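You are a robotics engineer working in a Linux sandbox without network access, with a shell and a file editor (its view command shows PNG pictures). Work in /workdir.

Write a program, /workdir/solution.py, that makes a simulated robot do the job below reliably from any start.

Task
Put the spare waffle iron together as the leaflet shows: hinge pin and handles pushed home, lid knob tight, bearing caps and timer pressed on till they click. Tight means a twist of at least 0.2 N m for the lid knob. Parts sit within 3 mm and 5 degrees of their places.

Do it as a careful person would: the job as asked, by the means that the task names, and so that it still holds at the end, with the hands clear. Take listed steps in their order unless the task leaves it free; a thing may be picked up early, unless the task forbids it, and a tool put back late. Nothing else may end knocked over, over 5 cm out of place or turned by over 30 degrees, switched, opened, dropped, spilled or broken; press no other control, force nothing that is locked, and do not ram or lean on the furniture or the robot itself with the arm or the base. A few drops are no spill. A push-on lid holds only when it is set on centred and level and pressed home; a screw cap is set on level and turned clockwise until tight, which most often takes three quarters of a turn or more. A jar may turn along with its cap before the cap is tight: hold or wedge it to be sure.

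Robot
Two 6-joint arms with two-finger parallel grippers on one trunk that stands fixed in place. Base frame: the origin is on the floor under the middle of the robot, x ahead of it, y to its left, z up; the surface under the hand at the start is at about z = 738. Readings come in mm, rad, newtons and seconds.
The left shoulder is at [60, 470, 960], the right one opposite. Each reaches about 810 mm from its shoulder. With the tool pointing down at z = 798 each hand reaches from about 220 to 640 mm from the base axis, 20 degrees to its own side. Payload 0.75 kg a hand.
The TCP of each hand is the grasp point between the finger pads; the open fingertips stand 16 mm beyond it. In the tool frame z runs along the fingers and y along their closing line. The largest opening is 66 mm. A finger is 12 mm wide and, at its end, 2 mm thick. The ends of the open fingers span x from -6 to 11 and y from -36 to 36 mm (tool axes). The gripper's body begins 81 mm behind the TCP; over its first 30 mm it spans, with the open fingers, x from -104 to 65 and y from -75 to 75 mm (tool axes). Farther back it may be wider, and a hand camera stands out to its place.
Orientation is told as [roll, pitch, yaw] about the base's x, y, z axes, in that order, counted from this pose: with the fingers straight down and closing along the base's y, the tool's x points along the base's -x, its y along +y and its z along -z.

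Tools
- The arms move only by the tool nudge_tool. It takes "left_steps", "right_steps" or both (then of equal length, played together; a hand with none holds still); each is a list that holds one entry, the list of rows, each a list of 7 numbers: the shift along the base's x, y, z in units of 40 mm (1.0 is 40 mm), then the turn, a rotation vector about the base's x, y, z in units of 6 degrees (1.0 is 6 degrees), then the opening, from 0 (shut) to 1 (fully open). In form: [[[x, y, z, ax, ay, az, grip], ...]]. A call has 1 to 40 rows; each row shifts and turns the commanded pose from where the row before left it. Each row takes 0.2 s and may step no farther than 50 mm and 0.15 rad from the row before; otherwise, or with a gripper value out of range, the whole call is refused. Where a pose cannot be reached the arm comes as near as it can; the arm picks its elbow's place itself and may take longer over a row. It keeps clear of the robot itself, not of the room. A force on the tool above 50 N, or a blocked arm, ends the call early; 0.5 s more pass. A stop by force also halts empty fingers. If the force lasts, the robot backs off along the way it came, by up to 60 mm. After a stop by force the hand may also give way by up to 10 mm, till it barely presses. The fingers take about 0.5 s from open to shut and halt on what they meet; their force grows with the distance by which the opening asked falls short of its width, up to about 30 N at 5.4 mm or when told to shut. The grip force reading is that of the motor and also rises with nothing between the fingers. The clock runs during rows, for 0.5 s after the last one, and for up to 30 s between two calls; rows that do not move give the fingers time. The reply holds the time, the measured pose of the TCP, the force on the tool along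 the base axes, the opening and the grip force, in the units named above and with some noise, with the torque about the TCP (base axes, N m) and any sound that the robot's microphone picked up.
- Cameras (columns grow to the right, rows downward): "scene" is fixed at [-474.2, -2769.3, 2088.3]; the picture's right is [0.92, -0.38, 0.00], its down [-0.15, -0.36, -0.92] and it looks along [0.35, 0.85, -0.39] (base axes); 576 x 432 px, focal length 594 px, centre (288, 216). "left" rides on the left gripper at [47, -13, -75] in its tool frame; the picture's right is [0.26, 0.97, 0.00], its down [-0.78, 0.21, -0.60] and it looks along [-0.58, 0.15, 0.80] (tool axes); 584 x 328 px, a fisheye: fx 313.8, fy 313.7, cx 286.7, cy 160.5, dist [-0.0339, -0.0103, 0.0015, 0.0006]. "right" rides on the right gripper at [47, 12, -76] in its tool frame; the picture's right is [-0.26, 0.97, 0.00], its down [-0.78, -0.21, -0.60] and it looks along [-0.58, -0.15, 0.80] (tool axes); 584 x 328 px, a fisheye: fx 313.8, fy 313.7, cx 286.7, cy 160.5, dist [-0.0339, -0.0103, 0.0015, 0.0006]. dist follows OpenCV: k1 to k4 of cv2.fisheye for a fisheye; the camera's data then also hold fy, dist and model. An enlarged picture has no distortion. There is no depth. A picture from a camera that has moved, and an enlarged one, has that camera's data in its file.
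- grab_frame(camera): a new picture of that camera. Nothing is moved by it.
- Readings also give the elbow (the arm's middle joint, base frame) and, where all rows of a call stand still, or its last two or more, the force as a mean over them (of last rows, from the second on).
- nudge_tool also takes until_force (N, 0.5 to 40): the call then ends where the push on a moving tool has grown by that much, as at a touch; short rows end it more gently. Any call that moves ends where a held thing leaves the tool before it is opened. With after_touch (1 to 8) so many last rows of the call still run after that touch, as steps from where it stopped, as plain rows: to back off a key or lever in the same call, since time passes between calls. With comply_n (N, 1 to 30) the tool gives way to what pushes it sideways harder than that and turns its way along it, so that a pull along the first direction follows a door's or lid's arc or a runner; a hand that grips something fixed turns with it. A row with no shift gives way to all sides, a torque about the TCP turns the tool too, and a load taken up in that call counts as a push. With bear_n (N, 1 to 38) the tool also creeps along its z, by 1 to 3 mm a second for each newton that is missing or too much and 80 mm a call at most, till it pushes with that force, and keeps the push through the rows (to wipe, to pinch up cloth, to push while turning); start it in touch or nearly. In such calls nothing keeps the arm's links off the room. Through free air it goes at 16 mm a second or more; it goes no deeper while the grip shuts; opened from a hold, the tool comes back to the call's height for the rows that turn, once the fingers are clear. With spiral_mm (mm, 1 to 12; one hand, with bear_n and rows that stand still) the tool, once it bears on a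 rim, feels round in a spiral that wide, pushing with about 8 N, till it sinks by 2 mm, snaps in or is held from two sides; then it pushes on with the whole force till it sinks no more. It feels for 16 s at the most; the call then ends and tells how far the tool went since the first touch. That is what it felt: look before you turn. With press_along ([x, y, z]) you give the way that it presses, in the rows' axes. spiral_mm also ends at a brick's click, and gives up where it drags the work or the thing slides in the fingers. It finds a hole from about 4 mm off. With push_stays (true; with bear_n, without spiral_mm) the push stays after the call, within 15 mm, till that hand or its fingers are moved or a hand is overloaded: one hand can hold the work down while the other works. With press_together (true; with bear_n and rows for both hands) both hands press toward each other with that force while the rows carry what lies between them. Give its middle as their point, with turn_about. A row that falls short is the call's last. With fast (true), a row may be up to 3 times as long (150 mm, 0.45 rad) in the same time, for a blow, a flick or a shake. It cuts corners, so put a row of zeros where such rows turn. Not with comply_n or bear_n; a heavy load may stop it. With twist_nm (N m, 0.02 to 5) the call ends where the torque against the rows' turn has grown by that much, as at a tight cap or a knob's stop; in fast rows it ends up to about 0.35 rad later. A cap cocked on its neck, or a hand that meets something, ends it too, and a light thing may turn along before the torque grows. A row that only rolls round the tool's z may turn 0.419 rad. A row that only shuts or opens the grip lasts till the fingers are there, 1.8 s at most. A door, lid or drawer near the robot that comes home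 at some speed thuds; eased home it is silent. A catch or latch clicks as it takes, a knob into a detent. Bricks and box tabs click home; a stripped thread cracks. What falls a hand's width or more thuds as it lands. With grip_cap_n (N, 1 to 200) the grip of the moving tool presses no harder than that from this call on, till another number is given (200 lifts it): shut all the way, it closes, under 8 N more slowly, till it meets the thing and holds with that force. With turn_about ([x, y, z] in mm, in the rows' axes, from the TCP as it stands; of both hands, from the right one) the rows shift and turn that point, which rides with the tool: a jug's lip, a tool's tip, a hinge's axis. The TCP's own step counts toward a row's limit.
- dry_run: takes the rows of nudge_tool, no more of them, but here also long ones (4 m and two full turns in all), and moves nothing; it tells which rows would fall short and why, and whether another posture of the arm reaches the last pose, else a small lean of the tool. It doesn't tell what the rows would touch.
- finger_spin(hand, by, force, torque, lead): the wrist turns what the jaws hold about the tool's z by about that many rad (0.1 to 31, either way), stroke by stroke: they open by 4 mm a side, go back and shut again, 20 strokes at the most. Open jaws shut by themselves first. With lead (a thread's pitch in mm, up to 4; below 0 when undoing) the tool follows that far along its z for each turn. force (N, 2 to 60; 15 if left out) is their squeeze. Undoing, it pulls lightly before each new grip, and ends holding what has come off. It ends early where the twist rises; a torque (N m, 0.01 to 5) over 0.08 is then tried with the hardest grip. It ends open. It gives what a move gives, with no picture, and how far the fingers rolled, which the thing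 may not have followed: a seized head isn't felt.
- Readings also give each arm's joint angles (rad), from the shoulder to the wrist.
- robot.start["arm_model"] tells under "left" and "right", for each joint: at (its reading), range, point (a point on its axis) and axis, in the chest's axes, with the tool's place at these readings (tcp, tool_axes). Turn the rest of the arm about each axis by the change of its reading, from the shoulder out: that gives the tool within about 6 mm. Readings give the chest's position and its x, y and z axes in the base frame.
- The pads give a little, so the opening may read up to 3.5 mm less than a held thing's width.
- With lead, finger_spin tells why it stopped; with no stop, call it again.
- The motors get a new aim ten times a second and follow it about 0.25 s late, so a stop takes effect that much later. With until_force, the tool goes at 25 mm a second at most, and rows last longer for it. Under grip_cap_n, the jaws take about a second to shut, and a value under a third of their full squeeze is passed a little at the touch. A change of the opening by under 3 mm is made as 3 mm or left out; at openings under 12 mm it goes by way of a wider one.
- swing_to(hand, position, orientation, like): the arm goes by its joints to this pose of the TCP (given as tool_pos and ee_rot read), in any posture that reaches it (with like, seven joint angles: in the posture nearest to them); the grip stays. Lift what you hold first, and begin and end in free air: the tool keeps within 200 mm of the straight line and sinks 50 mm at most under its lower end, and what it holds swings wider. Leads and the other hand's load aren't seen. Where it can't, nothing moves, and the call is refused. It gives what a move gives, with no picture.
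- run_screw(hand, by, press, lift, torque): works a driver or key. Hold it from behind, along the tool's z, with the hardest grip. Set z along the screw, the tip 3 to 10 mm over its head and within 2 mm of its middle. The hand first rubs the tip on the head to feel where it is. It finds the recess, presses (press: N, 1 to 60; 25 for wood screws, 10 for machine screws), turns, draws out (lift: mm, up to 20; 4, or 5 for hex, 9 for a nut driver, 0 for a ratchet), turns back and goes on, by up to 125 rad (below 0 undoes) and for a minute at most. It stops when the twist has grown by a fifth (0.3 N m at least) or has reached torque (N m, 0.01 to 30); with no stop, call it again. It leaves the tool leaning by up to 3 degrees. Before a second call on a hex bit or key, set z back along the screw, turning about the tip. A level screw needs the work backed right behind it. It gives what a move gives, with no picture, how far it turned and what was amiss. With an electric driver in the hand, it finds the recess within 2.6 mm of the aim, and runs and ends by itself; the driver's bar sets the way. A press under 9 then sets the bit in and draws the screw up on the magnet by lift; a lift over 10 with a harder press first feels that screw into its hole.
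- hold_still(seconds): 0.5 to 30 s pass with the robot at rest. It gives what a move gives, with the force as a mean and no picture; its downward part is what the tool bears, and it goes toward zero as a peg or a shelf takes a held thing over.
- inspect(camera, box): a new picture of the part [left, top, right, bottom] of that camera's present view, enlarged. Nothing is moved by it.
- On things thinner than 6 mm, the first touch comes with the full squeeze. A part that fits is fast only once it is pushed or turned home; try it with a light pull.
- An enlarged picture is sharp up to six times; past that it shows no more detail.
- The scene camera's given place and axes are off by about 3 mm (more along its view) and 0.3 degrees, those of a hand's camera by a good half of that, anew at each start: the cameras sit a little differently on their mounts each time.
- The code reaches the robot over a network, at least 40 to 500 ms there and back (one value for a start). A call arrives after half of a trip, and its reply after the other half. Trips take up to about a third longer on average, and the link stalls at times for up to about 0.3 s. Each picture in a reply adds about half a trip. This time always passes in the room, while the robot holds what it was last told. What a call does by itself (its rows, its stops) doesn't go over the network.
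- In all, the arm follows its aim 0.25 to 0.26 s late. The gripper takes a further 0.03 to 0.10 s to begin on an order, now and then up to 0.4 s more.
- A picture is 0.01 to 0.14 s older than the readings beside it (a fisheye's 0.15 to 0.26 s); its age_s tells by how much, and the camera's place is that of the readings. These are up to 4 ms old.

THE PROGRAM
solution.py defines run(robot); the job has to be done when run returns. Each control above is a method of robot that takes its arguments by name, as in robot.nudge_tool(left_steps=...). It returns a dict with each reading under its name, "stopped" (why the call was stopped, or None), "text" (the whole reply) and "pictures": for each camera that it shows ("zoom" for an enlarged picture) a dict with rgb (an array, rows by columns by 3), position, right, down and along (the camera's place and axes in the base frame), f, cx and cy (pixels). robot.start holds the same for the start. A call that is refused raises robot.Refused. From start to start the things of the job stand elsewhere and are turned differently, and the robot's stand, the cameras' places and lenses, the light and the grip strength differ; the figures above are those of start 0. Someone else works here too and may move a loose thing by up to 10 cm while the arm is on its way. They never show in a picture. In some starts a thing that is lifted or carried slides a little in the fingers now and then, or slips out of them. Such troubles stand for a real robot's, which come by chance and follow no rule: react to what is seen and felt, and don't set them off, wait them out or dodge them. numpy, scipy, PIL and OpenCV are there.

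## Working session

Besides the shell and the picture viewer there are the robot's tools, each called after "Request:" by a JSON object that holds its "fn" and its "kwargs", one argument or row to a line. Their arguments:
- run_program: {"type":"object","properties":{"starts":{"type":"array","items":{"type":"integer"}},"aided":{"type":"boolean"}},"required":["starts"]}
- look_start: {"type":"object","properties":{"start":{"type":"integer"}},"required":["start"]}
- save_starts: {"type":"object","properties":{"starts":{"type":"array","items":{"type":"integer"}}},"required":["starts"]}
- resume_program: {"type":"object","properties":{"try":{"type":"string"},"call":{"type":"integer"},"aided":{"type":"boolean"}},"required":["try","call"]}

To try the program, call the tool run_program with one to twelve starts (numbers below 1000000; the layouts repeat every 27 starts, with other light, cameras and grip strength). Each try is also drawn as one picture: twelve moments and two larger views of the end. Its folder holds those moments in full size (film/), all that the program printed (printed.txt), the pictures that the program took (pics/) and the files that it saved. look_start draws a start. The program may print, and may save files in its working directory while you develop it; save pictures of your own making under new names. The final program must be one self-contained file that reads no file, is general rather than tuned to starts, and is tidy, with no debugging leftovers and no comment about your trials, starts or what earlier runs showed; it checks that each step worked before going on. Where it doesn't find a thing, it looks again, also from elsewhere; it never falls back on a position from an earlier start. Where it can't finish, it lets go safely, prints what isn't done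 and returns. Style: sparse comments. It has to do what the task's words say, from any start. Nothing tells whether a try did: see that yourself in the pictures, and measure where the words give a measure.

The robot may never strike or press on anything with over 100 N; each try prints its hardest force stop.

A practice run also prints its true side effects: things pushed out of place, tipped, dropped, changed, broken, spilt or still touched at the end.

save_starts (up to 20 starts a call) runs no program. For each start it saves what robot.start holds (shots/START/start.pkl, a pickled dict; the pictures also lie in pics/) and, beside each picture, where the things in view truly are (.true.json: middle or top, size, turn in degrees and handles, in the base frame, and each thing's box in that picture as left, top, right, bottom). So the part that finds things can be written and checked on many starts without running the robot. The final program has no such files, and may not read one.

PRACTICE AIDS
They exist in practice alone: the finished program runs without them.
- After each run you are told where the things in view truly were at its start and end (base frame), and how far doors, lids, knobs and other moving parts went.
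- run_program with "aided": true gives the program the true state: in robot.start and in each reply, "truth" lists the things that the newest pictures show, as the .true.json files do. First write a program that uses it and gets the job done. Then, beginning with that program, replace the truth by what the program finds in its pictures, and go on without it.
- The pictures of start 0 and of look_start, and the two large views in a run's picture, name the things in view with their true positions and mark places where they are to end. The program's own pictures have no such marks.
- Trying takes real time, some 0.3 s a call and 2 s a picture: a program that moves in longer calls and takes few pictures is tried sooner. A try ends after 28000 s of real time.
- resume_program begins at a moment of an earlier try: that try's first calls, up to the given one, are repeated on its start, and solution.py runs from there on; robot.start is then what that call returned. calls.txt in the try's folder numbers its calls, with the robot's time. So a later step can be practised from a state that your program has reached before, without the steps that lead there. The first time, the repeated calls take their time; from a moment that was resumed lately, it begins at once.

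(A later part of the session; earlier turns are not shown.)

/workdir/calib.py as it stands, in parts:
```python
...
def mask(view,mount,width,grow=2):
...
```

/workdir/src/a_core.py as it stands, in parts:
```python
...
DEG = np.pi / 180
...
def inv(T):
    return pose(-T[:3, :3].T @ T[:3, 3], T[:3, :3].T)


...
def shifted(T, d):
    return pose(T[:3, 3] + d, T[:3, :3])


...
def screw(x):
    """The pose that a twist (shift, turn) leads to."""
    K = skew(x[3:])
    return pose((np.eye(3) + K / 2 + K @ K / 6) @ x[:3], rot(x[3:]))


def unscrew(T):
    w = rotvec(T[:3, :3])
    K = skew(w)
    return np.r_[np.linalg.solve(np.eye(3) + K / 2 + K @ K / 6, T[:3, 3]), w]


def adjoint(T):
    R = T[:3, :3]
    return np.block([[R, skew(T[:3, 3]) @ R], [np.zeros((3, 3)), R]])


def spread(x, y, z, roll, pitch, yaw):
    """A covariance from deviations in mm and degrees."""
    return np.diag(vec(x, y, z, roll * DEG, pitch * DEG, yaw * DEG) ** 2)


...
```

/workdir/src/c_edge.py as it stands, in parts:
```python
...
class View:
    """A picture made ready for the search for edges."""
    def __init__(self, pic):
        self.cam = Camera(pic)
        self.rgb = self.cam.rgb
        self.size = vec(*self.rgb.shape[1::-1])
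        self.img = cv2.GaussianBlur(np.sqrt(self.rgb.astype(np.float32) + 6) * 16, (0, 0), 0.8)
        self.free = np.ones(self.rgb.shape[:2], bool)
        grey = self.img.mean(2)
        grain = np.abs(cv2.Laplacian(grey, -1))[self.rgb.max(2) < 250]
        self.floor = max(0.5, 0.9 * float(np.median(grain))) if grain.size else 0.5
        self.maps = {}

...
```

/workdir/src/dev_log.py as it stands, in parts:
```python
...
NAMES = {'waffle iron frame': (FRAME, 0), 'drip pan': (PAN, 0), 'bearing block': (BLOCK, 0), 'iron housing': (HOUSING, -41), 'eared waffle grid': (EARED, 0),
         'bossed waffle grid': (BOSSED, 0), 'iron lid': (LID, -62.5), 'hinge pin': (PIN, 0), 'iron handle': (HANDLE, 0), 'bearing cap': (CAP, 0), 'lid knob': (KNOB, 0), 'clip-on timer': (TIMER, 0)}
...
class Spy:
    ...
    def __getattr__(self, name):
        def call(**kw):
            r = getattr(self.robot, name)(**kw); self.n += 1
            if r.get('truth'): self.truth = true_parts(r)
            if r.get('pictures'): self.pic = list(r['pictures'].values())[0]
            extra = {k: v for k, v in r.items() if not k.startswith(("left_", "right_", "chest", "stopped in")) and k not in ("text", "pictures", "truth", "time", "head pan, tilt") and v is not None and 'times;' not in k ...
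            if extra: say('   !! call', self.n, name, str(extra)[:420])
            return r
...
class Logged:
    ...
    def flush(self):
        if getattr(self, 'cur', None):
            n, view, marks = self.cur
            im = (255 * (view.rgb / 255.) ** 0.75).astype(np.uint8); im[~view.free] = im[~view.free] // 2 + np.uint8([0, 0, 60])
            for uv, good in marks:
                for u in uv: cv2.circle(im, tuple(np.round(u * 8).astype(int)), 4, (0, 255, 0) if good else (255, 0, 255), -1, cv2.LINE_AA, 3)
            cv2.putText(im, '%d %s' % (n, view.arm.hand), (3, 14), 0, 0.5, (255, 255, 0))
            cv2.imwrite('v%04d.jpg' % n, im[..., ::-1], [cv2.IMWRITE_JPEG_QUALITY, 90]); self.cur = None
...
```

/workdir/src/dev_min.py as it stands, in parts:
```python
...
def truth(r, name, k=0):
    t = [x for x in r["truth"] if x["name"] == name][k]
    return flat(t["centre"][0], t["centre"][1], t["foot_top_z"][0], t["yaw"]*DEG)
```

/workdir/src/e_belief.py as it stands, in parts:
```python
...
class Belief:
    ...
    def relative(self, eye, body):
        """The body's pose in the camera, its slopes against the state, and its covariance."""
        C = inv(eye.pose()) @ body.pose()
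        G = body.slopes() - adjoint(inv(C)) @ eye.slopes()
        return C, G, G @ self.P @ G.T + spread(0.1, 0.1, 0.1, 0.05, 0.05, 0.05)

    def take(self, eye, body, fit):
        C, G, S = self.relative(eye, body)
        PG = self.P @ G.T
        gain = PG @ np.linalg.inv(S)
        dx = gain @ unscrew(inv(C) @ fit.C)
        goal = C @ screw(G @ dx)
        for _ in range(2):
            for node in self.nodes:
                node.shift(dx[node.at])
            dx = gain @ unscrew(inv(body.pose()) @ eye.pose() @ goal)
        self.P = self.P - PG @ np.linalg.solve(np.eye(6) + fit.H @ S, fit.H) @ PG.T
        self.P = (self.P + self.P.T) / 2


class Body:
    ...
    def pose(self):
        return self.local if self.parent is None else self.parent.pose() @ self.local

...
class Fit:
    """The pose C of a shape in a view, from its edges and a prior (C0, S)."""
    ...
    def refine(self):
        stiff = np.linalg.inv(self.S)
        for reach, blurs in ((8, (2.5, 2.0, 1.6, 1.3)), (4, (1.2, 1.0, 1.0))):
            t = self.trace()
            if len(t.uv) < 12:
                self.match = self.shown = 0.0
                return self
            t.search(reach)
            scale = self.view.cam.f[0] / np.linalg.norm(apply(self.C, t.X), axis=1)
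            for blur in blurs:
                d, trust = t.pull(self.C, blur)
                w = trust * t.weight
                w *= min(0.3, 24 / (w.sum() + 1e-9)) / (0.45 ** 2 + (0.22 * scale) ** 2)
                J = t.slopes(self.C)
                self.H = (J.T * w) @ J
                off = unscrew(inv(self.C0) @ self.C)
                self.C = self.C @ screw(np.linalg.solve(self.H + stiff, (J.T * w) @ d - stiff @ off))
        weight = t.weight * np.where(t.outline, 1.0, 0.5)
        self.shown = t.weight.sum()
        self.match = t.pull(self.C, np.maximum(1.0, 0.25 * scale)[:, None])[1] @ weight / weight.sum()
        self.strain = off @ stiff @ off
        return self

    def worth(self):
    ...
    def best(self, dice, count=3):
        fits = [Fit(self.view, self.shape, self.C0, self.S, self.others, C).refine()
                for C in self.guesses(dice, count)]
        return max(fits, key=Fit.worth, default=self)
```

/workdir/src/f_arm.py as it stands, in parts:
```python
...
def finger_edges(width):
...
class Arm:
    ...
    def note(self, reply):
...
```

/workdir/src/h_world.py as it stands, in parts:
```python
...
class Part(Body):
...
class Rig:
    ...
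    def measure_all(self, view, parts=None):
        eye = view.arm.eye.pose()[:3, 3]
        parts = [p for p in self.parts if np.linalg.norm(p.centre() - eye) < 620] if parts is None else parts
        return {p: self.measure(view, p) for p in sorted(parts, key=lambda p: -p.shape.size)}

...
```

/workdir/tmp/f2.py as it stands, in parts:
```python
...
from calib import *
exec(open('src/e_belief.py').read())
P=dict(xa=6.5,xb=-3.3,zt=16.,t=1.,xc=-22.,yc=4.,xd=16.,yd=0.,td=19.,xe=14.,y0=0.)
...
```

```bash
cd /workdir; cut -c1-170 runs/012_start2/out.txt | head -120; cat > vv.py <<'E'
import sys,glob,cv2,numpy as np
d=sys.argv[1]; fs=sorted(glob.glob(f'runs/{d}/v*.jpg')); cols=int(sys.argv[2]); k=float(sys.argv[3])
if len(sys.argv)>4:
    sel=[]
    for a in sys.argv[4:]:
        lo,hi=(a.split('-')+[a])[:2]; sel+=[f for f in fs if int(lo)<=int(f[-8:-4])<=int(hi)]
    fs=sel
ims=[cv2.imread(f) for f in fs]; ims=[cv2.resize(i,None,fx=k,fy=k,interpolation=cv2.INTER_AREA if k<1 else cv2.INTER_CUBIC) for i in ims]
rows=[]
for i in range(0,len(ims),cols):
    r=ims[i:i+cols]; h=max(x.shape[0] for x in r); w=max(x.shape[1] for x in ims)
    M=np.zeros((h,w*cols,3),np.uint8)
    for j,x in enumerate(r): M[:x.shape[0],j*w:j*w+x.shape[1]]=x
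    rows.append(M)
cv2.imwrite('tmp/a.png',np.vstack(rows)); print(len(ims))
E
rm -f tmp/a.png; python vv.py 012_start2 3 1
```

```text
   !! call 3 nudge_tool {"left joints allow a turn about the tool's z of": [2.967, -2.967]}
   !! call 4 nudge_tool {"right joints allow a turn about the tool's z of": [2.967, -2.967]}
   !! call 5 nudge_tool {"left joints allow a turn about the tool's z of": [2.967, -2.967]}
    v6 l fingers       ok  m0.88 n177 s 2.4 d(0.6 2.2 -1.2 | 0.1 -0.0 -0.1) 
   !! call 7 nudge_tool {"left joints allow a turn about the tool's z of": [2.967, -2.967]}
    v8 l fingers       ok  m0.87 n165 s 0.2 d(-0.1 0.0 0.1 | 0.0 0.0 -0.0) 
left mount (-2.3 -0.7 0.9 | -0.0 0.0 0.1)
   !! call 9 nudge_tool {"right joints allow a turn about the tool's z of": [2.967, -2.967]}
    v10 r fingers       ok  m0.88 n177 s 0.8 d(-1.4 0.6 0.1 | -0.0 -0.0 -0.0) 
   !! call 11 nudge_tool {"right joints allow a turn about the tool's z of": [2.967, -2.967]}
    v12 r fingers       ok  m0.88 n163 s 0.9 d(-0.1 -0.1 0.3 | -0.0 0.0 -0.0) 
right mount (-0.9 -0.9 -1.1 | -0.0 -0.1 0.0)
   !! call 13 nudge_tool {"right joints allow a turn about the tool's z of": [2.967, -2.967]}
right (600, -170) True (424.2 -216.2 1048.4 | -175.7 -6.8 -142.1) [ 0.64  0.39  1.08 -0.08  1.79 -0.04] bias [ 0.03 -0.16  0.24  0.23 -0.15 -0.05] cpu 0.1
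   !! call 14 grab_frame {'taken': ''}
    v14 r frame         ok  m0.80 n165 s 1.7 d(10.4 6.9 2.8 | 0.7 -2.6 2.3) err [ 4.32  1.44 -1.76] 0.0
    v14 r drip pan      ok  m0.62 n130 s 3.5 d(-0.3 -5.2 4.1 | -0.3 -0.4 -1.5) err [ 1.75  2.25 -1.42] -1.2
    v14 r eared grid    ok  m0.71 n123 s 1.5 d(-1.9 6.2 0.2 | 0.1 0.0 0.6) err [ 3.25  4.53 -1.15] 0.8
    v14 r hinge pin     ok  m0.76 n 54 s 0.1 d(0.5 -0.5 -0.2 | -0.0 0.1 0.4) err [ 2.53 -0.04 -1.34] 0.4
    v14 r handle        ok  m0.74 n 49 s 0.4 d(-1.1 -1.7 -0.1 | 0.0 0.0 -0.4) err [ 0.7  -0.05 -1.48] -0.4
    v14 r handle        ok  m0.83 n 67 s 2.8 d(5.8 -3.8 -0.5 | -0.0 -0.1 0.2) err [ 0.37  1.18 -1.84] 0.1
    v14 r bearing cap   ok  m0.78 n 48 s 1.4 d(-2.1 -3.3 -0.3 | 0.1 0.0 2.0) err [ 0.06  1.55 -2.07] 2.0
    v14 r bearing block ok  m0.78 n 76 s 0.9 d(1.2 -3.5 -0.1 | -0.0 0.0 0.4) err [ 1.42  0.4  -2.21] 0.4
table -2.205828064587763 offsets [-0.8  -0.17  0.01  3.2  -0.53  1.35] cpu 0.7
   !! call 15 nudge_tool {"right joints allow a turn about the tool's z of": [2.793, -3.142]}
right (380, -150) True (262.7 -183.1 1080.7 | -179.3 -15.1 -140.6) [ 0.94  0.17  1.32 -0.    1.93  0.23] bias [-0.11 -0.07 -0.42 -0.21 -0.08 -0.23] cpu 0.1
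   !! call 16 grab_frame {'taken': ''}
    v16 r housing       ok  m0.77 n 31 s 1.0 d(-4.3 -1.9 0.6 | 0.0 0.1 1.1) err [-1.31  3.66 -2.06] 1.0
    v16 r frame         ok  m0.74 n133 s 2.3 d(2.9 0.4 1.4 | 0.2 -0.1 -0.0) err [ 2.45  0.79 -1.75] 0.3
    v16 r lid           ok  m0.69 n117 s 0.6 d(-3.1 -0.3 -0.3 | 0.0 0.0 0.4) err [ 0.82  3.4  -2.09] 0.4
    v16 r hinge pin     ok  m0.65 n 51 s19.7 d(1.5 -2.2 -0.7 | -0.0 0.0 -0.9) err [ 1.18 -0.64  0.77] -0.5
    v16 r handle        ok  m0.85 n 17 s 0.8 d(0.4 0.2 -0.3 | 0.0 0.0 -0.2) err [ 0.58 -0.41  0.38] 0.0
    v16 r bearing cap   ok  m0.80 n 62 s 3.4 d(-0.4 0.6 0.0 | -0.0 -0.0 -0.9) err [0.83 1.08 0.3 ] 0.9
    v16 r bearing cap   ok  m0.84 n 61 s 1.3 d(-3.6 2.7 -0.3 | 0.0 -0.0 0.3) err [ 0.97 -0.7  -0.02] 0.3
    v16 r timer         ok  m0.61 n 86 s 1.3 d(1.4 2.7 -0.6 | 0.0 0.1 -0.6) err [ 2.42  0.22 -0.82] -0.6
    v16 r bearing block ok  m0.79 n 70 s 2.1 d(0.5 0.1 -0.2 | 0.0 0.0 0.2) err [ 1.5   0.59 -1.1 ] 0.5
    v16 r bearing block ok  m0.78 n 58 s 0.1 d(0.6 0.9 -0.1 | -0.0 -0.0 0.2) err [ 1.23  0.38 -1.19] 0.2
    v16 r lid knob      ok  m0.86 n 41 s 0.1 d(-1.0 0.1 0.2 | -0.0 -0.0 -0.1) err [ 1.09 -0.49 -1.  ] 0.0
table -1.0108986845177697 offsets [-0.71 -0.52 -0.37  3.3   0.28  1.46] cpu 0.6
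   !! call 17 nudge_tool {"right joints allow a turn about the tool's z of": [2.967, -2.967]}
right (670, -400) True (488.3 -420.2 1048.2 | 170.6 -4.3 -173.5) [ 0.07  0.31  1.22  0.1   1.71 -0.07] bias [-0.03  0.09 -0.24 -0.24  0.23 -0.13] cpu 0.1
   !! call 18 grab_frame {'taken': ''}
    v18 r frame         ok  m0.78 n153 s 1.6 d(0.1 -1.1 0.8 | -0.1 0.1 -0.1) err [ 3.11  0.41 -0.59] 0.2
    v18 r lid           ok  m0.74 n131 s14.1 d(0.8 1.0 1.6 | -0.0 -0.2 -0.4) err [ 2.86  0.79 -0.34] 0.2
    v18 r drip pan      ok  m0.61 n181 s10.1 d(0.8 1.6 -1.8 | 0.0 0.2 0.4) err [ 1.18 -0.71 -1.55] -0.6
    v18 r handle        ok  m0.70 n 66 s 8.9 d(-1.0 -0.6 0.7 | 0.1 0.1 -0.3) err [ 0.27 -1.23 -2.24] -0.7
    v18 r handle        ok  m0.84 n 75 s 1.7 d(0.1 0.4 0.0 | -0.0 -0.0 0.1) err [ 0.67 -0.33 -2.27] 0.3
table -2.277625772288843 offsets [-0.72 -0.49 -0.19  3.27 -0.07  1.48] cpu 0.4
   !! call 19 nudge_tool {"right joints allow a turn about the tool's z of": [2.967, -2.967]}
right (690, -640) True (516.4 -592.4 1049.2 | 170.3 -3.7 164.7) [-0.31  0.47  0.95  0.11  1.8  -0.05] bias [-0.03  0.33 -0.38 -0.1   0.19  0.01] cpu 0.1
   !! call 20 grab_frame {'taken': ''}
    v20 r frame         ok  m0.71 n107 s 4.2 d(-2.0 -1.2 0.6 | -0.1 0.1 0.2) err [ 2.95  0.27 -2.38] 0.2
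    v20 r lid           ok  m0.84 n 23 s 0.2 d(-0.1 -0.2 0.1 | -0.0 0.0 -0.0) err [ 2.25  0.21 -2.59] -0.0
    v20 r drip pan      ok  m0.71 n208 s19.0 d(1.5 -0.8 -1.6 | 0.1 0.1 0.1) err [ 1.42 -1.92 -2.62] -0.5
    v20 r handle        ok  m0.77 n 63 s11.4 d(-0.7 0.9 -0.3 | -0.0 -0.0 0.2) err [ 1.45 -1.73 -2.29] -0.5
table -2.252298821888189 offsets [-0.76 -0.75 -0.11  3.29 -0.09  1.45] cpu 0.2
   !! call 21 nudge_tool {"right joints allow a turn about the tool's z of": [2.967, -2.967]}
right (390, -560) True (283.3 -497.1 1080.9 | -179.7 -14.9 174.1) [-0.09 -0.27  1.82 -0.06  1.87 -0.03] bias [ 0.03  0.21 -0.74  0.03  0.01  0.17] cpu 0.1
   !! call 22 grab_frame {'taken': ''}
    v22 r lid           ok  m0.60 n179 s 6.3 d(0.7 0.7 2.4 | 0.2 -0.1 0.2) err [ 2.18  0.02 -0.39] -0.1
    v22 r drip pan      ok  m0.73 n138 s 2.6 d(0.0 -0.3 -0.9 | -0.1 -0.0 -0.0) err [ 1.44 -1.64 -1.01] -0.5
    v22 r handle        ok  m0.83 n 47 s 0.8 d(-0.0 -0.3 0.1 | -0.0 0.0 -0.0) err [ 1.33 -1.64 -0.55] -0.5
    v22 r handle        ok  m0.80 n 38 s 2.5 d(0.3 -0.3 0.2 | 0.0 -0.0 0.1) err [ 0.99 -0.53 -0.65] 0.4
    v22 r bearing cap   ok  m0.81 n 53 s 5.9 d(1.3 0.1 -1.1 | -0.1 -0.1 -0.3) err [ 1.08 -0.46 -1.87] 0.1
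    v22 r timer         ok  m0.53 n 79 s 5.7 d(-0.2 -0.7 0.3 | 0.0 -0.0 -0.4) err [ 2.13  0.55 -2.01] -1.1
    v22 r bearing block ok  m0.71 n 34 s 3.1 d(-0.3 0.3 -0.9 | 0.1 -0.0 0.0) err [ 1.28  0.36 -2.61] 0.6
    v22 r bearing block ok  m0.77 n 21 s 1.6 d(0.1 -0.4 -0.4 | -0.0 0.0 0.1) err [ 1.13  0.36 -2.71] 0.4
    v22 r lid knob      ok  m0.78 n 34 s 0.6 d(-0.3 0.0 -0.1 | 0.0 0.0 -0.1) err [ 0.99 -0.44 -2.7 ] -0.0
table -2.690884931188293 offsets [-0.79 -0.25 -0.07  3.27 -0.33  1.35] cpu 0.3
   !! call 23 nudge_tool {"right joints allow a turn about the tool's z of": [2.967, -2.967]}
   !! call 24 nudge_tool {"left joints allow a turn about the tool's z of": [2.967, -2.967]}
left (600, -100) True (437.5 69.5 1011.1 | -169.3 6.3 133.2) [ 0.74  0.68  0.73  0.19  1.64 -0.06] bias [ 0.17 -0.14 -0.25 -0.08  0.42 -0.04] cpu 0.1
   !! call 25 grab_frame {'taken': ''}
    v25 l frame         ok  m0.80 n148 s 1.0 d(5.7 7.2 -1.6 | 2.0 0.4 -1.0) err [ 2.62  0.51 -3.57] 0.2
    v25 l eared grid    ok  m0.75 n228 s19.4 d(-1.4 -4.3 3.7 | 0.1 0.5 0.3) err [ 2.85  2.89 -2.98] 0.3
    v25 l bossed grid   ok  m0.83 n 50 s 1.1 d(-0.2 3.9 0.1 | -0.0 0.1 0.1) err [ 2.68  3.72 -2.88] -0.0
    v25 l handle        ok  m0.62 n 19 s 4.3 d(0.8 -0.6 -0.1 | -0.0 -0.0 0.0) err [ 1.   -0.72 -2.11] 0.3
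    v25 l bearing cap   ok  m0.76 n 70 s 1.1 d(0.3 0.0 0.4 | -0.1 -0.0 -0.2) err [ 0.87  0.71 -1.71] 0.6
    v25 l bearing cap   ok  m0.73 n 58 s 0.3 d(-0.1 0.1 -0.3 | -0.0 -0.1 0.0) err [ 0.75 -0.62 -2.02] 0.1
    v25 l timer         ok  m0.60 n 31 s 2.0 d(0.1 -0.3 -0.4 | -0.0 0.1 0.1) err [ 1.9   0.48 -2.22] -1.0
    v25 l bearing block ok  m0.71 n 48 s 4.8 d(-0.4 -0.4 -0.3 | 0.1 -0.0 0.3) err [ 1.19  0.23 -2.6 ] 0.9
    v25 l lid knob      ok  m0.85 n 27 s 0.8 d(-0.1 -0.0 -0.4 | -0.0 0.0 0.0) err [ 0.96 -0.66 -2.54] -0.0
table -2.487455426817519 offsets [-1.09 -0.07 -0.1   2.04  1.3  -0.07] cpu 0.6
   !! call 26 nudge_tool {"left joints allow a turn about the tool's z of": [2.967, -2.967]}
left (380, -80) True (253.3 48.0 1048.0 | 176.7 -5.7 111.6) [ 1.19  0.46  0.96 -0.1   1.79 -0.04] bias [ 0.18 -0.04 -0.09 -0.12 -0.46  0.09] cpu 0.1
   !! call 27 grab_frame {'taken': ''}
    v27 l housing       ok  m0.66 n111 s10.8 d(-6.2 4.2 -1.5 | 0.2 0.2 -0.6) err [ 1.27  5.04 -4.78] 0.2
    v27 l frame         ok  m0.79 n118 s20.1 d(5.0 -3.0 6.2 | 0.2 -0.4 -0.6) err [ 3.    0.12 -1.21] -0.0
    v27 l eared grid    ok  m0.74 n149 s26.9 d(2.0 -0.3 -2.6 | -0.3 -0.2 0.1) err [ 3.58  1.89 -2.78] 0.2
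    v27 l hinge pin     ok  m0.73 n 40 s 2.3 d(0.5 0.2 -0.0 | -0.0 0.0 -0.3) err [ 1.39 -1.21 -3.22] -0.8
    v27 l bearing cap   ok  m0.82 n 61 s12.8 d(1.0 0.5 0.5 | -0.1 0.1 -0.1) err [ 1.27  0.15 -2.67] 0.3
    v27 l bearing cap   ok  m0.76 n 65 s 3.3 d(0.0 -0.6 0.2 | 0.1 0.0 -0.2) err [ 0.94 -1.15 -2.69] -0.2
    v27 l timer         ok  m0.68 n 58 s 3.1 d(-0.0 -0.1 -0.7 | -0.0 0.1 0.2) err [ 2.    0.2  -3.13] -0.9
    v27 l bearing block ok  m0.68 n 75 s 2.1 d(0.2 0.3 -0.1 | -0.0 0.1 -0.2) err [ 1.25 -0.12 -3.49] 0.6
    v27 l bearing block ok  m0.68 n 76 s 1.9 d(-0.0 -0.4 0.0 | 0.0 0.0 -0.5) err [ 1.29 -0.26 -3.3 ] -0.1
    v27 l lid knob      ok  m0.84 n 34 s 0.8 d(-0.2 0.1 0.0 | -0.0 -0.0 0.1) err [ 1.17 -1.16 -3.34] 0.0
table -3.3210689636355255 offsets [-1.24 -0.05 -0.07  2.22  1.36 -0.18] cpu 0.5
   !! call 28 nudge_tool {"left joints allow a turn about the tool's z of": [2.967, -2.967]}
left (400, 230) True (282.3 275.7 1080.3 | -179.1 -15.5 135.2) [ 0.74 -0.04  1.57 -0.04  1.86 -0.06] bias [ 0.26  0.01 -0.61 -0.14  0.08  0.15] cpu 0.1
   !! call 29 grab_frame {'taken': ''}
    v29 l housing       ok  m0.72 n166 s32.3 d(8.2 -1.9 0.8 | 0.1 -0.7 -0.4) err [-1.1   8.63 -4.31] 0.7
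    v29 l eared grid    BAD m0.69 n146 s76.6 d(-4.6 1.1 -6.0 | -0.4 0.5 0.3) err [ 2.43  2.38 -4.19] 0.4
    v29 l bossed grid   ok  m0.80 n 20 s21.0 d(-1.4 2.7 -0.7 | 0.0 0.1 -6.6) err [ 1.88  4.62 -5.12] 0.0
    v29 l bearing cap   BAD m0.73 n 41 s52.2 d(-2.7 -0.0 -7.6 | -0.6 0.5 -0.0) err [ 1.06 -0.08 -4.88] 0.4
    v29 l bearing block ok  m0.71 n 21 s 9.6 d(-1.8 0.3 -1.1 | -0.1 0.0 -0.1) err [ 1.35 -0.27 -6.35] 0.4
table -6.19840125390192 offsets [-0.69  0.18  0.21  1.87  0.54  0.31] cpu 0.4
   !! call 30 nudge_tool {"left joints allow a turn about the tool's z of": [2.967, -2.967]}
left (640, 150) True (463.1 198.1 1046.6 | 176.9 -6.7 142.2) [ 0.64  0.59  0.74 -0.09  1.91 -0.06] bias [ 0.1  -0.34  0.81  0.02 -0.42 -0.12] cpu 0.1
   !! call 31 grab_frame {'taken': ''}
    v31 l housing       ok  m0.76 n 54 s12.1 d(-2.1 -0.5 -0.5 | 0.0 0.2 0.4) err [-1.21  7.9  -6.81] 0.7
    v31 l frame         ok  m0.75 n137 s 9.1 d(2.2 -0.8 1.0 | -0.0 -0.1 -0.2) err [ 2.97 -0.22 -6.03] 0.1
    v31 l eared grid    ok  m0.68 n208 s 6.6 d(-0.8 0.4 1.0 | 0.1 0.1 -0.1) err [ 2.89  2.45 -5.8 ] 0.4
    v31 l bossed grid   ok  m0.79 n 80 s 6.9 d(0.2 0.4 1.6 | 0.2 -0.0 0.7) err [ 1.82  4.67 -5.81] 0.0
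    v31 l bearing block ok  m0.79 n 26 s 1.8 d(-0.3 0.2 -0.5 | -0.0 0.0 -0.2) err [ 1.22 -0.15 -6.11] 0.3
    v31 l bearing block ok  m0.71 n 65 s 6.8 d(0.4 -0.2 -1.3 | -0.1 -0.1 -0.0) err [ 1.18 -0.24 -6.13] -0.1
table -6.022175287853997 offsets [-0.68  0.44  0.21  1.93  0.71  0.43] cpu 0.3
   !! call 32 nudge_tool {"left joints allow a turn about the tool's z of": [2.967, -2.967]}
left (680, 380) True (500.5 362.4 1054.3 | 176.5 -5.7 163.3) [ 0.3   0.4   1.02 -0.1   1.79 -0.03] bias [-0.07 -0.17 -0.17  0.01  0.04 -0.08] cpu 0.1
   !! call 33 grab_frame {'taken': ''}
    v33 l eared grid    ok  m0.67 n 53 s 2.8 d(-0.7 -1.3 -0.6 | -0.1 0.1 -0.1) err [ 2.22  2.56 -5.81] 0.4
14
```

View /workdir/tmp/a.png

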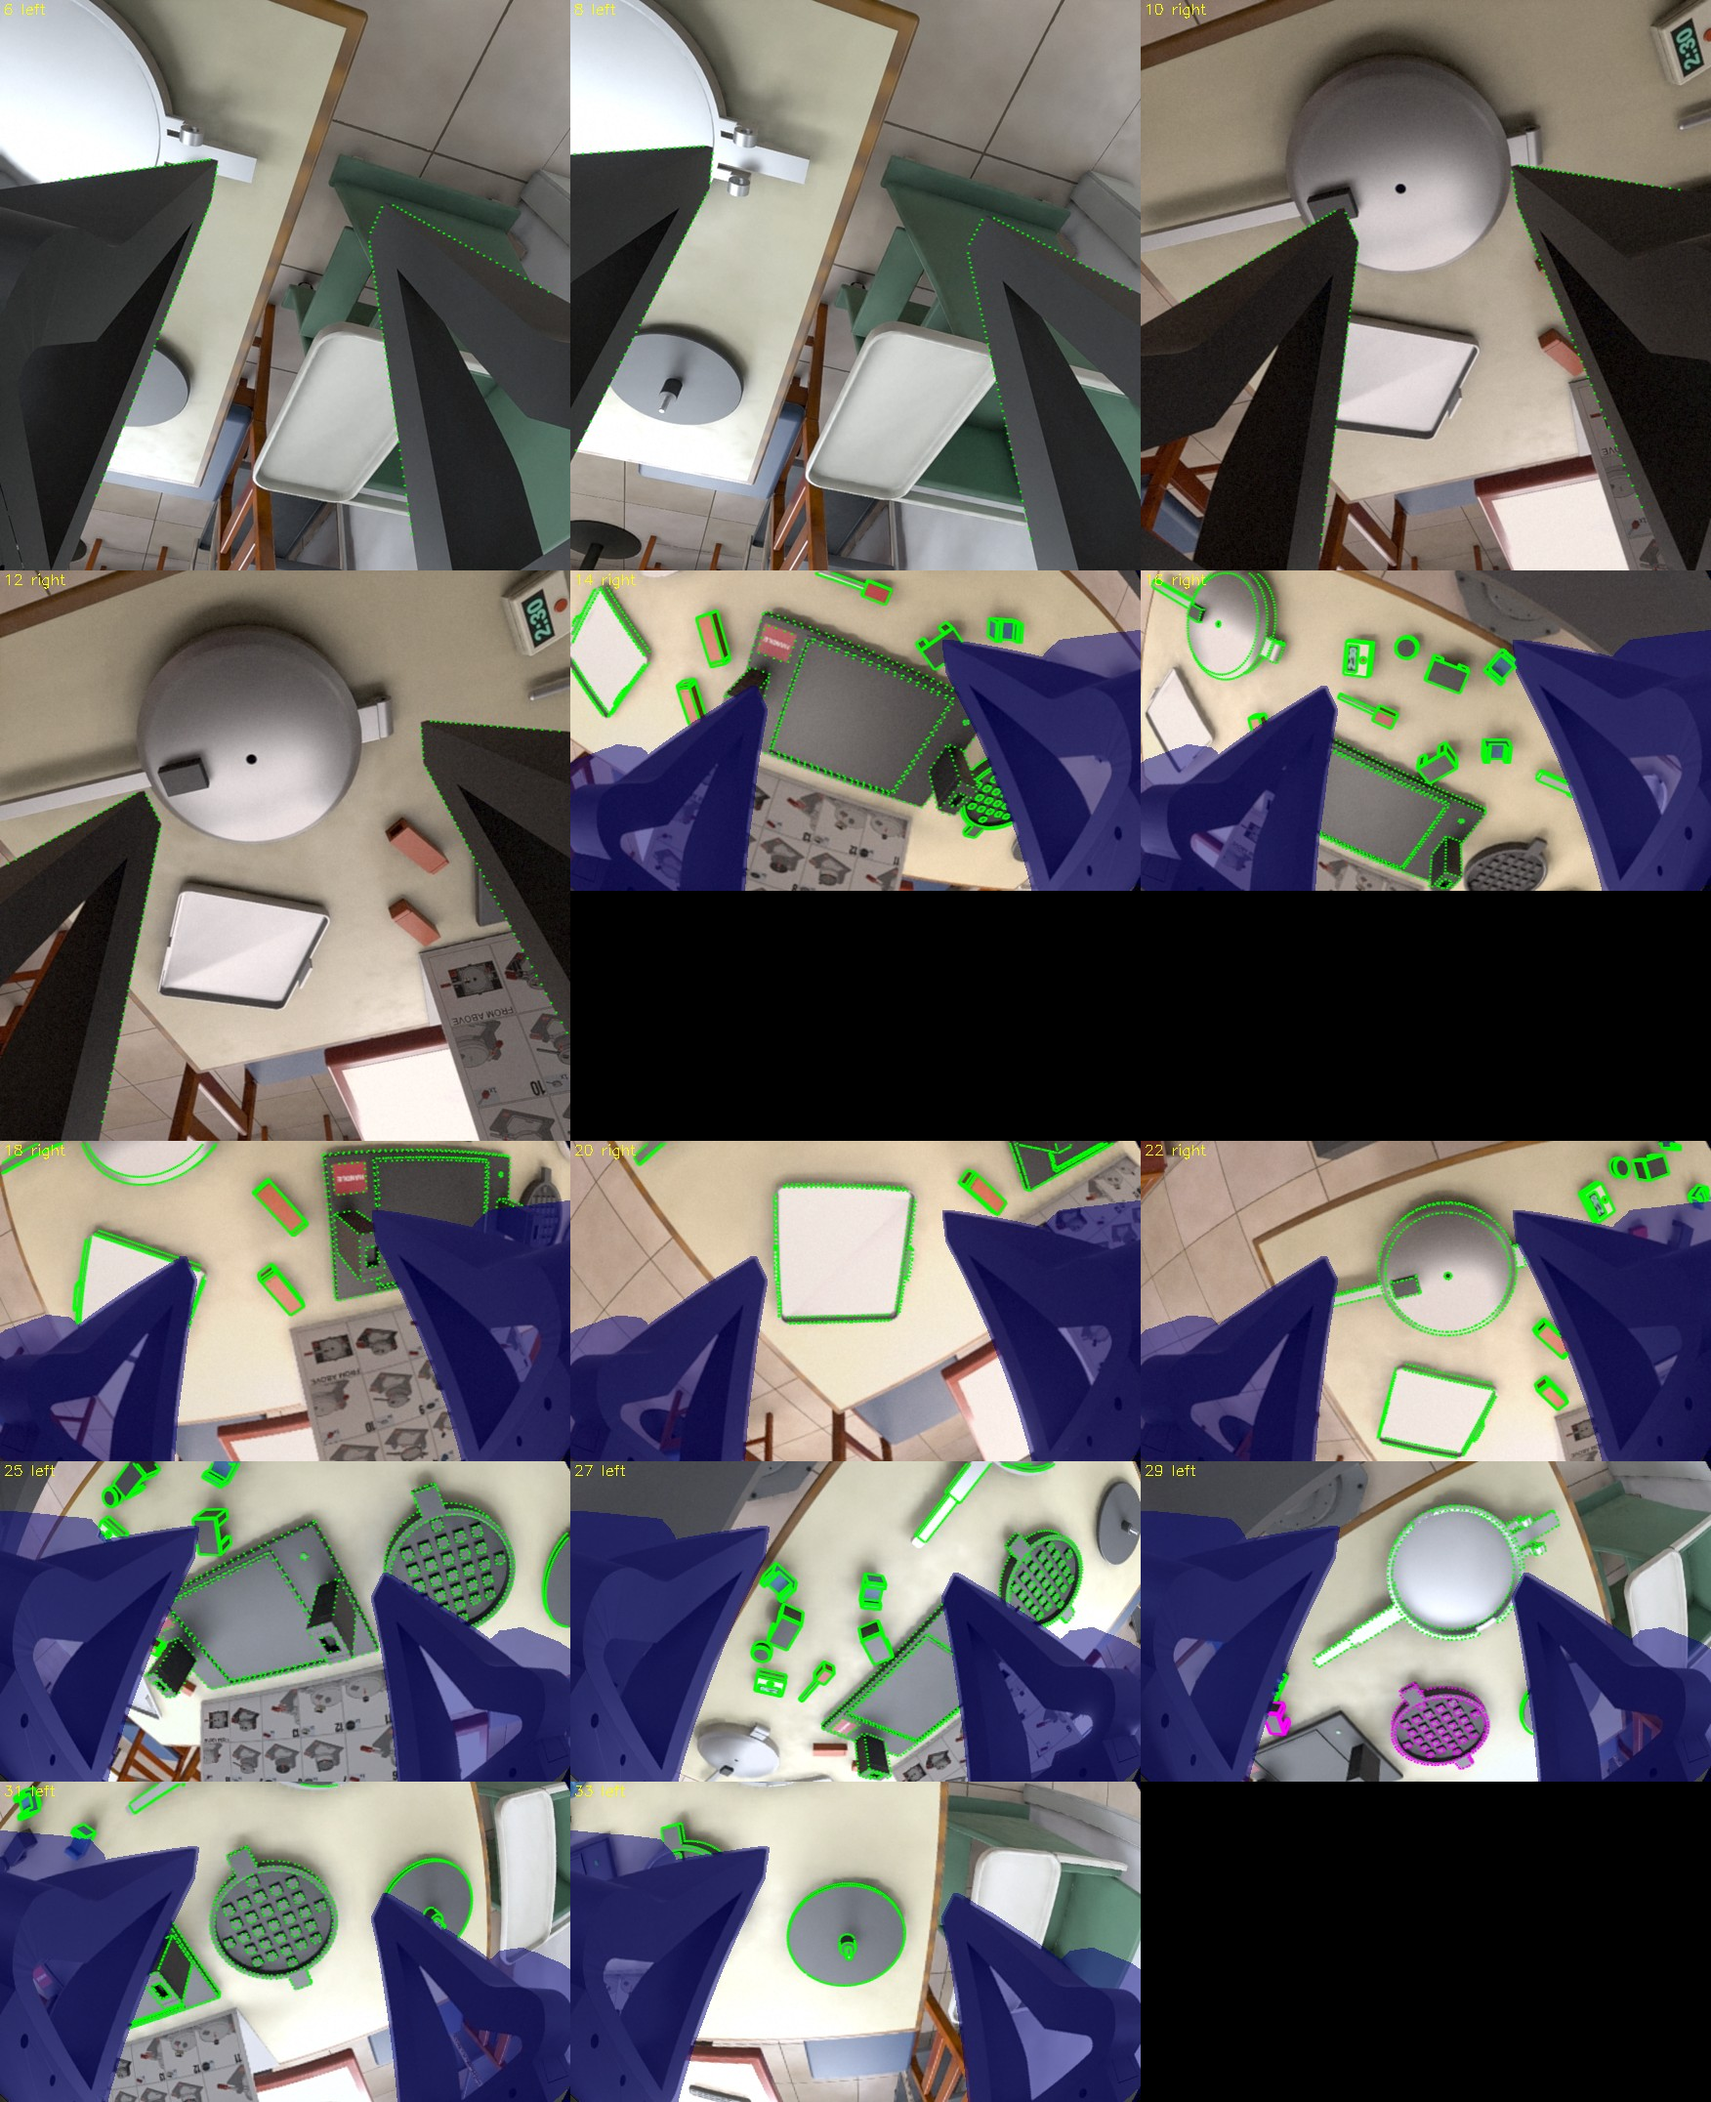

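```bash
cd /workdir; python - <<'E'
s=open('src/e_belief.py').read()
s=s.replace('''        self.strain = off @ stiff @ off
        return self
''','''        self.soften(t.X, np.median(scale), stiff)
        return self

    def soften(self, X, scale, stiff):
        """Allows for the errors that all edges of one view share, and for more if the fit is strained."""
        middle = X.mean(0)
        sight = middle - inv(self.C)[:3, 3]
        radius = max(np.sqrt(((X - middle) ** 2).sum(1).mean()), 5.0)
        error = np.hypot(0.15, 0.25 / scale)
        N = np.diag(np.r_[np.full(3, error), np.full(3, error / radius + 0.03 * DEG)] ** 2)
        N[:3, :3] += np.outer(sight, sight) * (1.3 * error / radius) ** 2
        N = adjoint(pose(middle)) @ N @ adjoint(pose(middle)).T
        H = self.H + 0.01 * stiff
        seen = np.linalg.solve(H, (H + stiff) @ unscrew(inv(self.C0) @ self.C))
        N = N + np.linalg.inv(H)
        self.strain = seen @ np.linalg.solve(N + self.S, seen)
        self.H = np.linalg.inv(N * max(1.0, self.strain / 7))
        self.taken = self.C0 @ screw(np.linalg.solve(self.H + stiff, self.H @ seen))
''')
s=s.replace("dx = gain @ unscrew(inv(C) @ fit.C)","dx = gain @ unscrew(inv(C) @ fit.taken)")
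open('src/e_belief.py','w').write(s)
s=open('src/dev_log.py').read()
s=s.replace("""and 'times;' not in k}""","""and 'times;' not in k and 'joints allow' not in k and k != 'taken'}""")
open('src/dev_log.py','w').write(s)
E
cat > replay.py <<'E'
import pickle,os,sys,glob
src=''.join(open(f).read() for f in sorted(glob.glob('/workdir/src/[a-z]_*.py'))+['/workdir/src/dev_log.py'])
os.makedirs('/workdir/runs/tmp',exist_ok=True); os.chdir('/workdir/runs/tmp')
for f in glob.glob('v*.jpg'): os.remove(f)
exec(compile(src,'all.py','exec')); open('all.py','w').write(src); os.chdir('/workdir/runs/tmp')
KINDS={k.name:k for k,_ in NAMES.values()}
class Dev(Logged,Rig): pass
class Fake:
    class Refused(Exception): pass
def load(run):
    s=run.split('start')[1]; V=pickle.load(open(f'/workdir/runs/{run}/views.pkl','rb'))
    f=Fake(); f.start=pickle.load(open(f'/workdir/shots/{s}/start.pkl','rb')); w=Dev(Spy(f))
    T={(n,*T[:2,3].round(-1)):(KINDS[n],T,None) for v in V for n,T in v['truth']}; w.robot.truth=list(T.values())
    return w,V
def feed(w,v):
    w.flush(); w.note(v['reply']); arm=getattr(w,v['hand']); view=View(v['pic']); view.arm=arm; arm.mask(view); w.robot.n=v['n']; w.cur=(v['n'],view,[]); return view
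def mount(w,view):
    arm=view.arm; view.free=view.rgb.max(2)>0
    C,_,S=w.belief.relative(arm.eye,arm.fingers); fit=Fit(view,finger_edges(arm.width),C,S).best(w.belief.dice); w.belief.take(arm.eye,arm.fingers,fit)
E
cat > tmp/t.py <<'E'
exec(open('replay.py').read())
for run in sys.argv[1:]:
    w,V=load(run); zt=w.robot.truth[0][1][2,3]; rs=np.random.RandomState(0)
    for k,T,t in w.robot.truth: w.parts.append(Part(w.belief,k,w.table,shifted(T,(rs.randn()*2,rs.randn()*2,-zt)),spread(6,6,.15,.05,.05,3)))
    for v in V[:4]: mount(w,feed(w,v))
    for v in V[4:]:
        w.measure_all(feed(w,v)); print('%.1f'%(w.table.local[2,3]-zt),end=' ')
    w.flush(); print()
    for p,(k,T,_) in zip(w.parts,w.robot.truth): print('%-14s'%k.name,T[:2,3].round(),p.pose()[:3,3]-T[:3,3],np.sqrt(np.diag(w.belief.P[p.at,p.at]))[:2])
E
python tmp/t.py 012_start2 012_start16; grep -c BAD runs/tmp/out.txt; awk '{for(i=1;i<=NF;i++) if($i ~ /^s[0-9 .]/ || $i=="s") print ($i=="s"?$(i+1):substr($i,2))}' runs/tmp/out.txt | sort -n | awk '{a[NR]=$1} END{print a[int(NR/2)],a[int(NR*.9)],a[NR]}'
```

```text
-2.5 -1.6 -3.0 -3.9 -5.0 -4.6 -3.3 -4.8 -4.9 -4.2 
frame          [ 586. -157.] [ 2.7   0.04 -4.1 ] [1.6  1.46]
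drip pan       [ 635. -626.] [ 2.08 -2.   -4.2 ] [1.84 2.28]
bearing block  [375. -37.] [ 1.13  0.25 -4.26] [1.48 1.45]
bearing block  [265. -93.] [ 1.16  0.4  -4.21] [1.55 1.46]
housing        [376. 296.] [-2.04  5.39 -4.14] [1.54 2.21]
eared grid     [610. 142.] [ 2.04  2.56 -4.16] [1.67 1.79]
bossed grid    [697. 367.] [ 1.64  3.45 -4.14] [2.57 1.68]
lid            [ 375. -517.] [ 2.37 -1.63 -4.13] [1.54 2.03]
hinge pin      [ 408. -232.] [ 1.12 -1.34 -4.21] [1.51 1.48]
handle         [ 656. -404.] [ 1.84 -1.63 -4.17] [1.98 1.55]
handle         [ 540. -387.] [ 1.64 -1.06 -4.17] [1.79 1.48]
bearing cap    [ 436. -104.] [ 1.03  0.44 -4.08] [1.44 1.46]
bearing cap    [ 309. -152.] [ 0.69 -0.89 -4.11] [1.45 1.49]
lid knob       [ 301. -216.] [ 1.06 -0.73 -4.15] [1.49 1.51]
timer          [ 343. -273.] [ 1.69  0.49 -4.11] [1.52 1.5 ]
-2.2 -3.2 -2.9 -3.0 -4.6 -4.7 -3.8 -3.6 -4.2 -4.0 
frame          [ 616. -162.] [ 2.83  0.59 -4.03] [1.64 1.47]
drip pan       [ 598. -672.] [ 2.05 -0.49 -4.06] [2.4  1.77]
bearing block  [ 408. -106.] [ 1.11  0.63 -4.05] [1.45 1.45]
bearing block  [337. -53.] [ 0.62 -0.05 -4.1 ] [1.48 1.48]
housing        [395. 275.] [-0.7   1.67 -4.02] [1.51 2.09]
eared grid     [636. 134.] [ 1.12  2.03 -4.01] [1.68 1.81]
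bossed grid    [756. 351.] [ 1.07  4.03 -3.98] [2.67 1.66]
lid            [ 352. -490.] [ 1.75 -0.73 -4.02] [1.56 1.93]
hinge pin      [ 434. -305.] [ 1.36 -0.64 -4.03] [1.51 1.57]
handle         [ 507. -428.] [ 2.6  -1.31 -3.98] [1.5  1.81]
handle         [ 664. -429.] [ 2.57 -0.49 -3.98] [1.86 1.72]
bearing cap    [ 325. -242.] [ 0.61  0.52 -3.98] [1.48 1.51]
bearing cap    [ 340. -106.] [ 0.83  0.65 -3.96] [1.47 1.45]
lid knob       [ 311. -162.] [ 0.24  0.66 -4.02] [1.5  1.46]
timer          [ 386. -179.] [ 1.96  0.18 -3.98] [1.46 1.45]
0
2.7 12.0 22.2
```

```bash
cd /workdir; cp src/c_edge.py tmp/c0.py; for p in 0.5 1.0 1.5; do sed "s|np.sqrt(self.rgb.astype(np.float32) + 6) \* 16|((self.rgb.astype(np.float32) + 6)/256)**$p * 256|" tmp/c0.py > src/c_edge.py; echo P $p; python tmp/t.py 012_start2 012_start16 | grep -E "^-|^[0-9]|frame|housing|pan|bossed"; awk '{for(i=1;i<=NF;i++) if($i ~ /^s[0-9 .]/ || $i=="s") print ($i=="s"?$(i+1):substr($i,2))}' runs/tmp/out.txt | sort -n | awk '{a[NR]=$1} END{print a[int(NR/2)],a[int(NR*.9)],a[NR]}'; done; cp tmp/c0.py src/c_edge.py
```

```text
P 0.5
-2.5 -1.6 -3.0 -3.9 -5.0 -4.6 -3.3 -4.8 -4.9 -4.2 
frame          [ 586. -157.] [ 2.7   0.04 -4.1 ] [1.6  1.46]
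drip pan       [ 635. -626.] [ 2.08 -2.   -4.2 ] [1.84 2.28]
housing        [376. 296.] [-2.04  5.39 -4.14] [1.54 2.21]
bossed grid    [697. 367.] [ 1.64  3.45 -4.14] [2.57 1.68]
-2.2 -3.2 -2.9 -3.0 -4.6 -4.7 -3.8 -3.6 -4.2 -4.0 
frame          [ 616. -162.] [ 2.83  0.59 -4.03] [1.64 1.47]
drip pan       [ 598. -672.] [ 2.05 -0.49 -4.06] [2.4  1.77]
housing        [395. 275.] [-0.7   1.67 -4.02] [1.51 2.09]
bossed grid    [756. 351.] [ 1.07  4.03 -3.98] [2.67 1.66]
2.7 12.0 22.2
P 1.0
-3.0 -1.5 -2.9 -3.7 -4.7 -4.1 -2.7 -4.4 -4.1 -3.4 
frame          [ 586. -157.] [ 2.6   0.04 -3.34] [1.6  1.46]
drip pan       [ 635. -626.] [ 2.   -1.89 -3.45] [1.85 2.28]
housing        [376. 296.] [-2.08  5.27 -3.39] [1.53 2.21]
bossed grid    [697. 367.] [ 1.17  2.43 -3.4 ] [2.57 1.68]
-2.3 -3.2 -2.8 -2.9 -4.4 -4.5 -3.4 -3.3 -4.0 -3.7 
frame          [ 616. -162.] [ 2.83  0.75 -3.75] [1.64 1.47]
drip pan       [ 598. -672.] [ 2.21 -0.52 -3.77] [2.41 1.77]
housing        [395. 275.] [-0.72  1.33 -3.75] [1.51 2.09]
bossed grid    [756. 351.] [ 0.85  3.58 -3.7 ] [2.67 1.66]
2.6 12.0 26.1
P 1.5
-3.2 -2.0 -2.6 -3.1 -4.0 -3.7 -2.3 -3.6 -3.0 -2.3 
frame          [ 586. -157.] [ 2.48  0.37 -2.26] [1.6  1.46]
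drip pan       [ 635. -626.] [ 1.92 -1.62 -2.35] [1.84 2.28]
housing        [376. 296.] [-2.07  5.15 -2.3 ] [1.53 2.21]
bossed grid    [697. 367.] [-0.59  1.38 -2.35] [2.6  1.69]
-2.3 -2.8 -2.3 -2.4 -3.7 -4.2 -3.0 -2.9 -2.9 -2.7 
frame          [ 616. -162.] [ 3.01  0.77 -2.72] [1.64 1.47]
drip pan       [ 598. -672.] [ 2.23 -0.56 -2.74] [2.41 1.77]
housing        [395. 275.] [-0.57  1.45 -2.7 ] [1.51 2.09]
bossed grid    [756. 351.] [-1.38  2.55 -2.72] [2.69 1.71]
2.9 12.9 33.0
```

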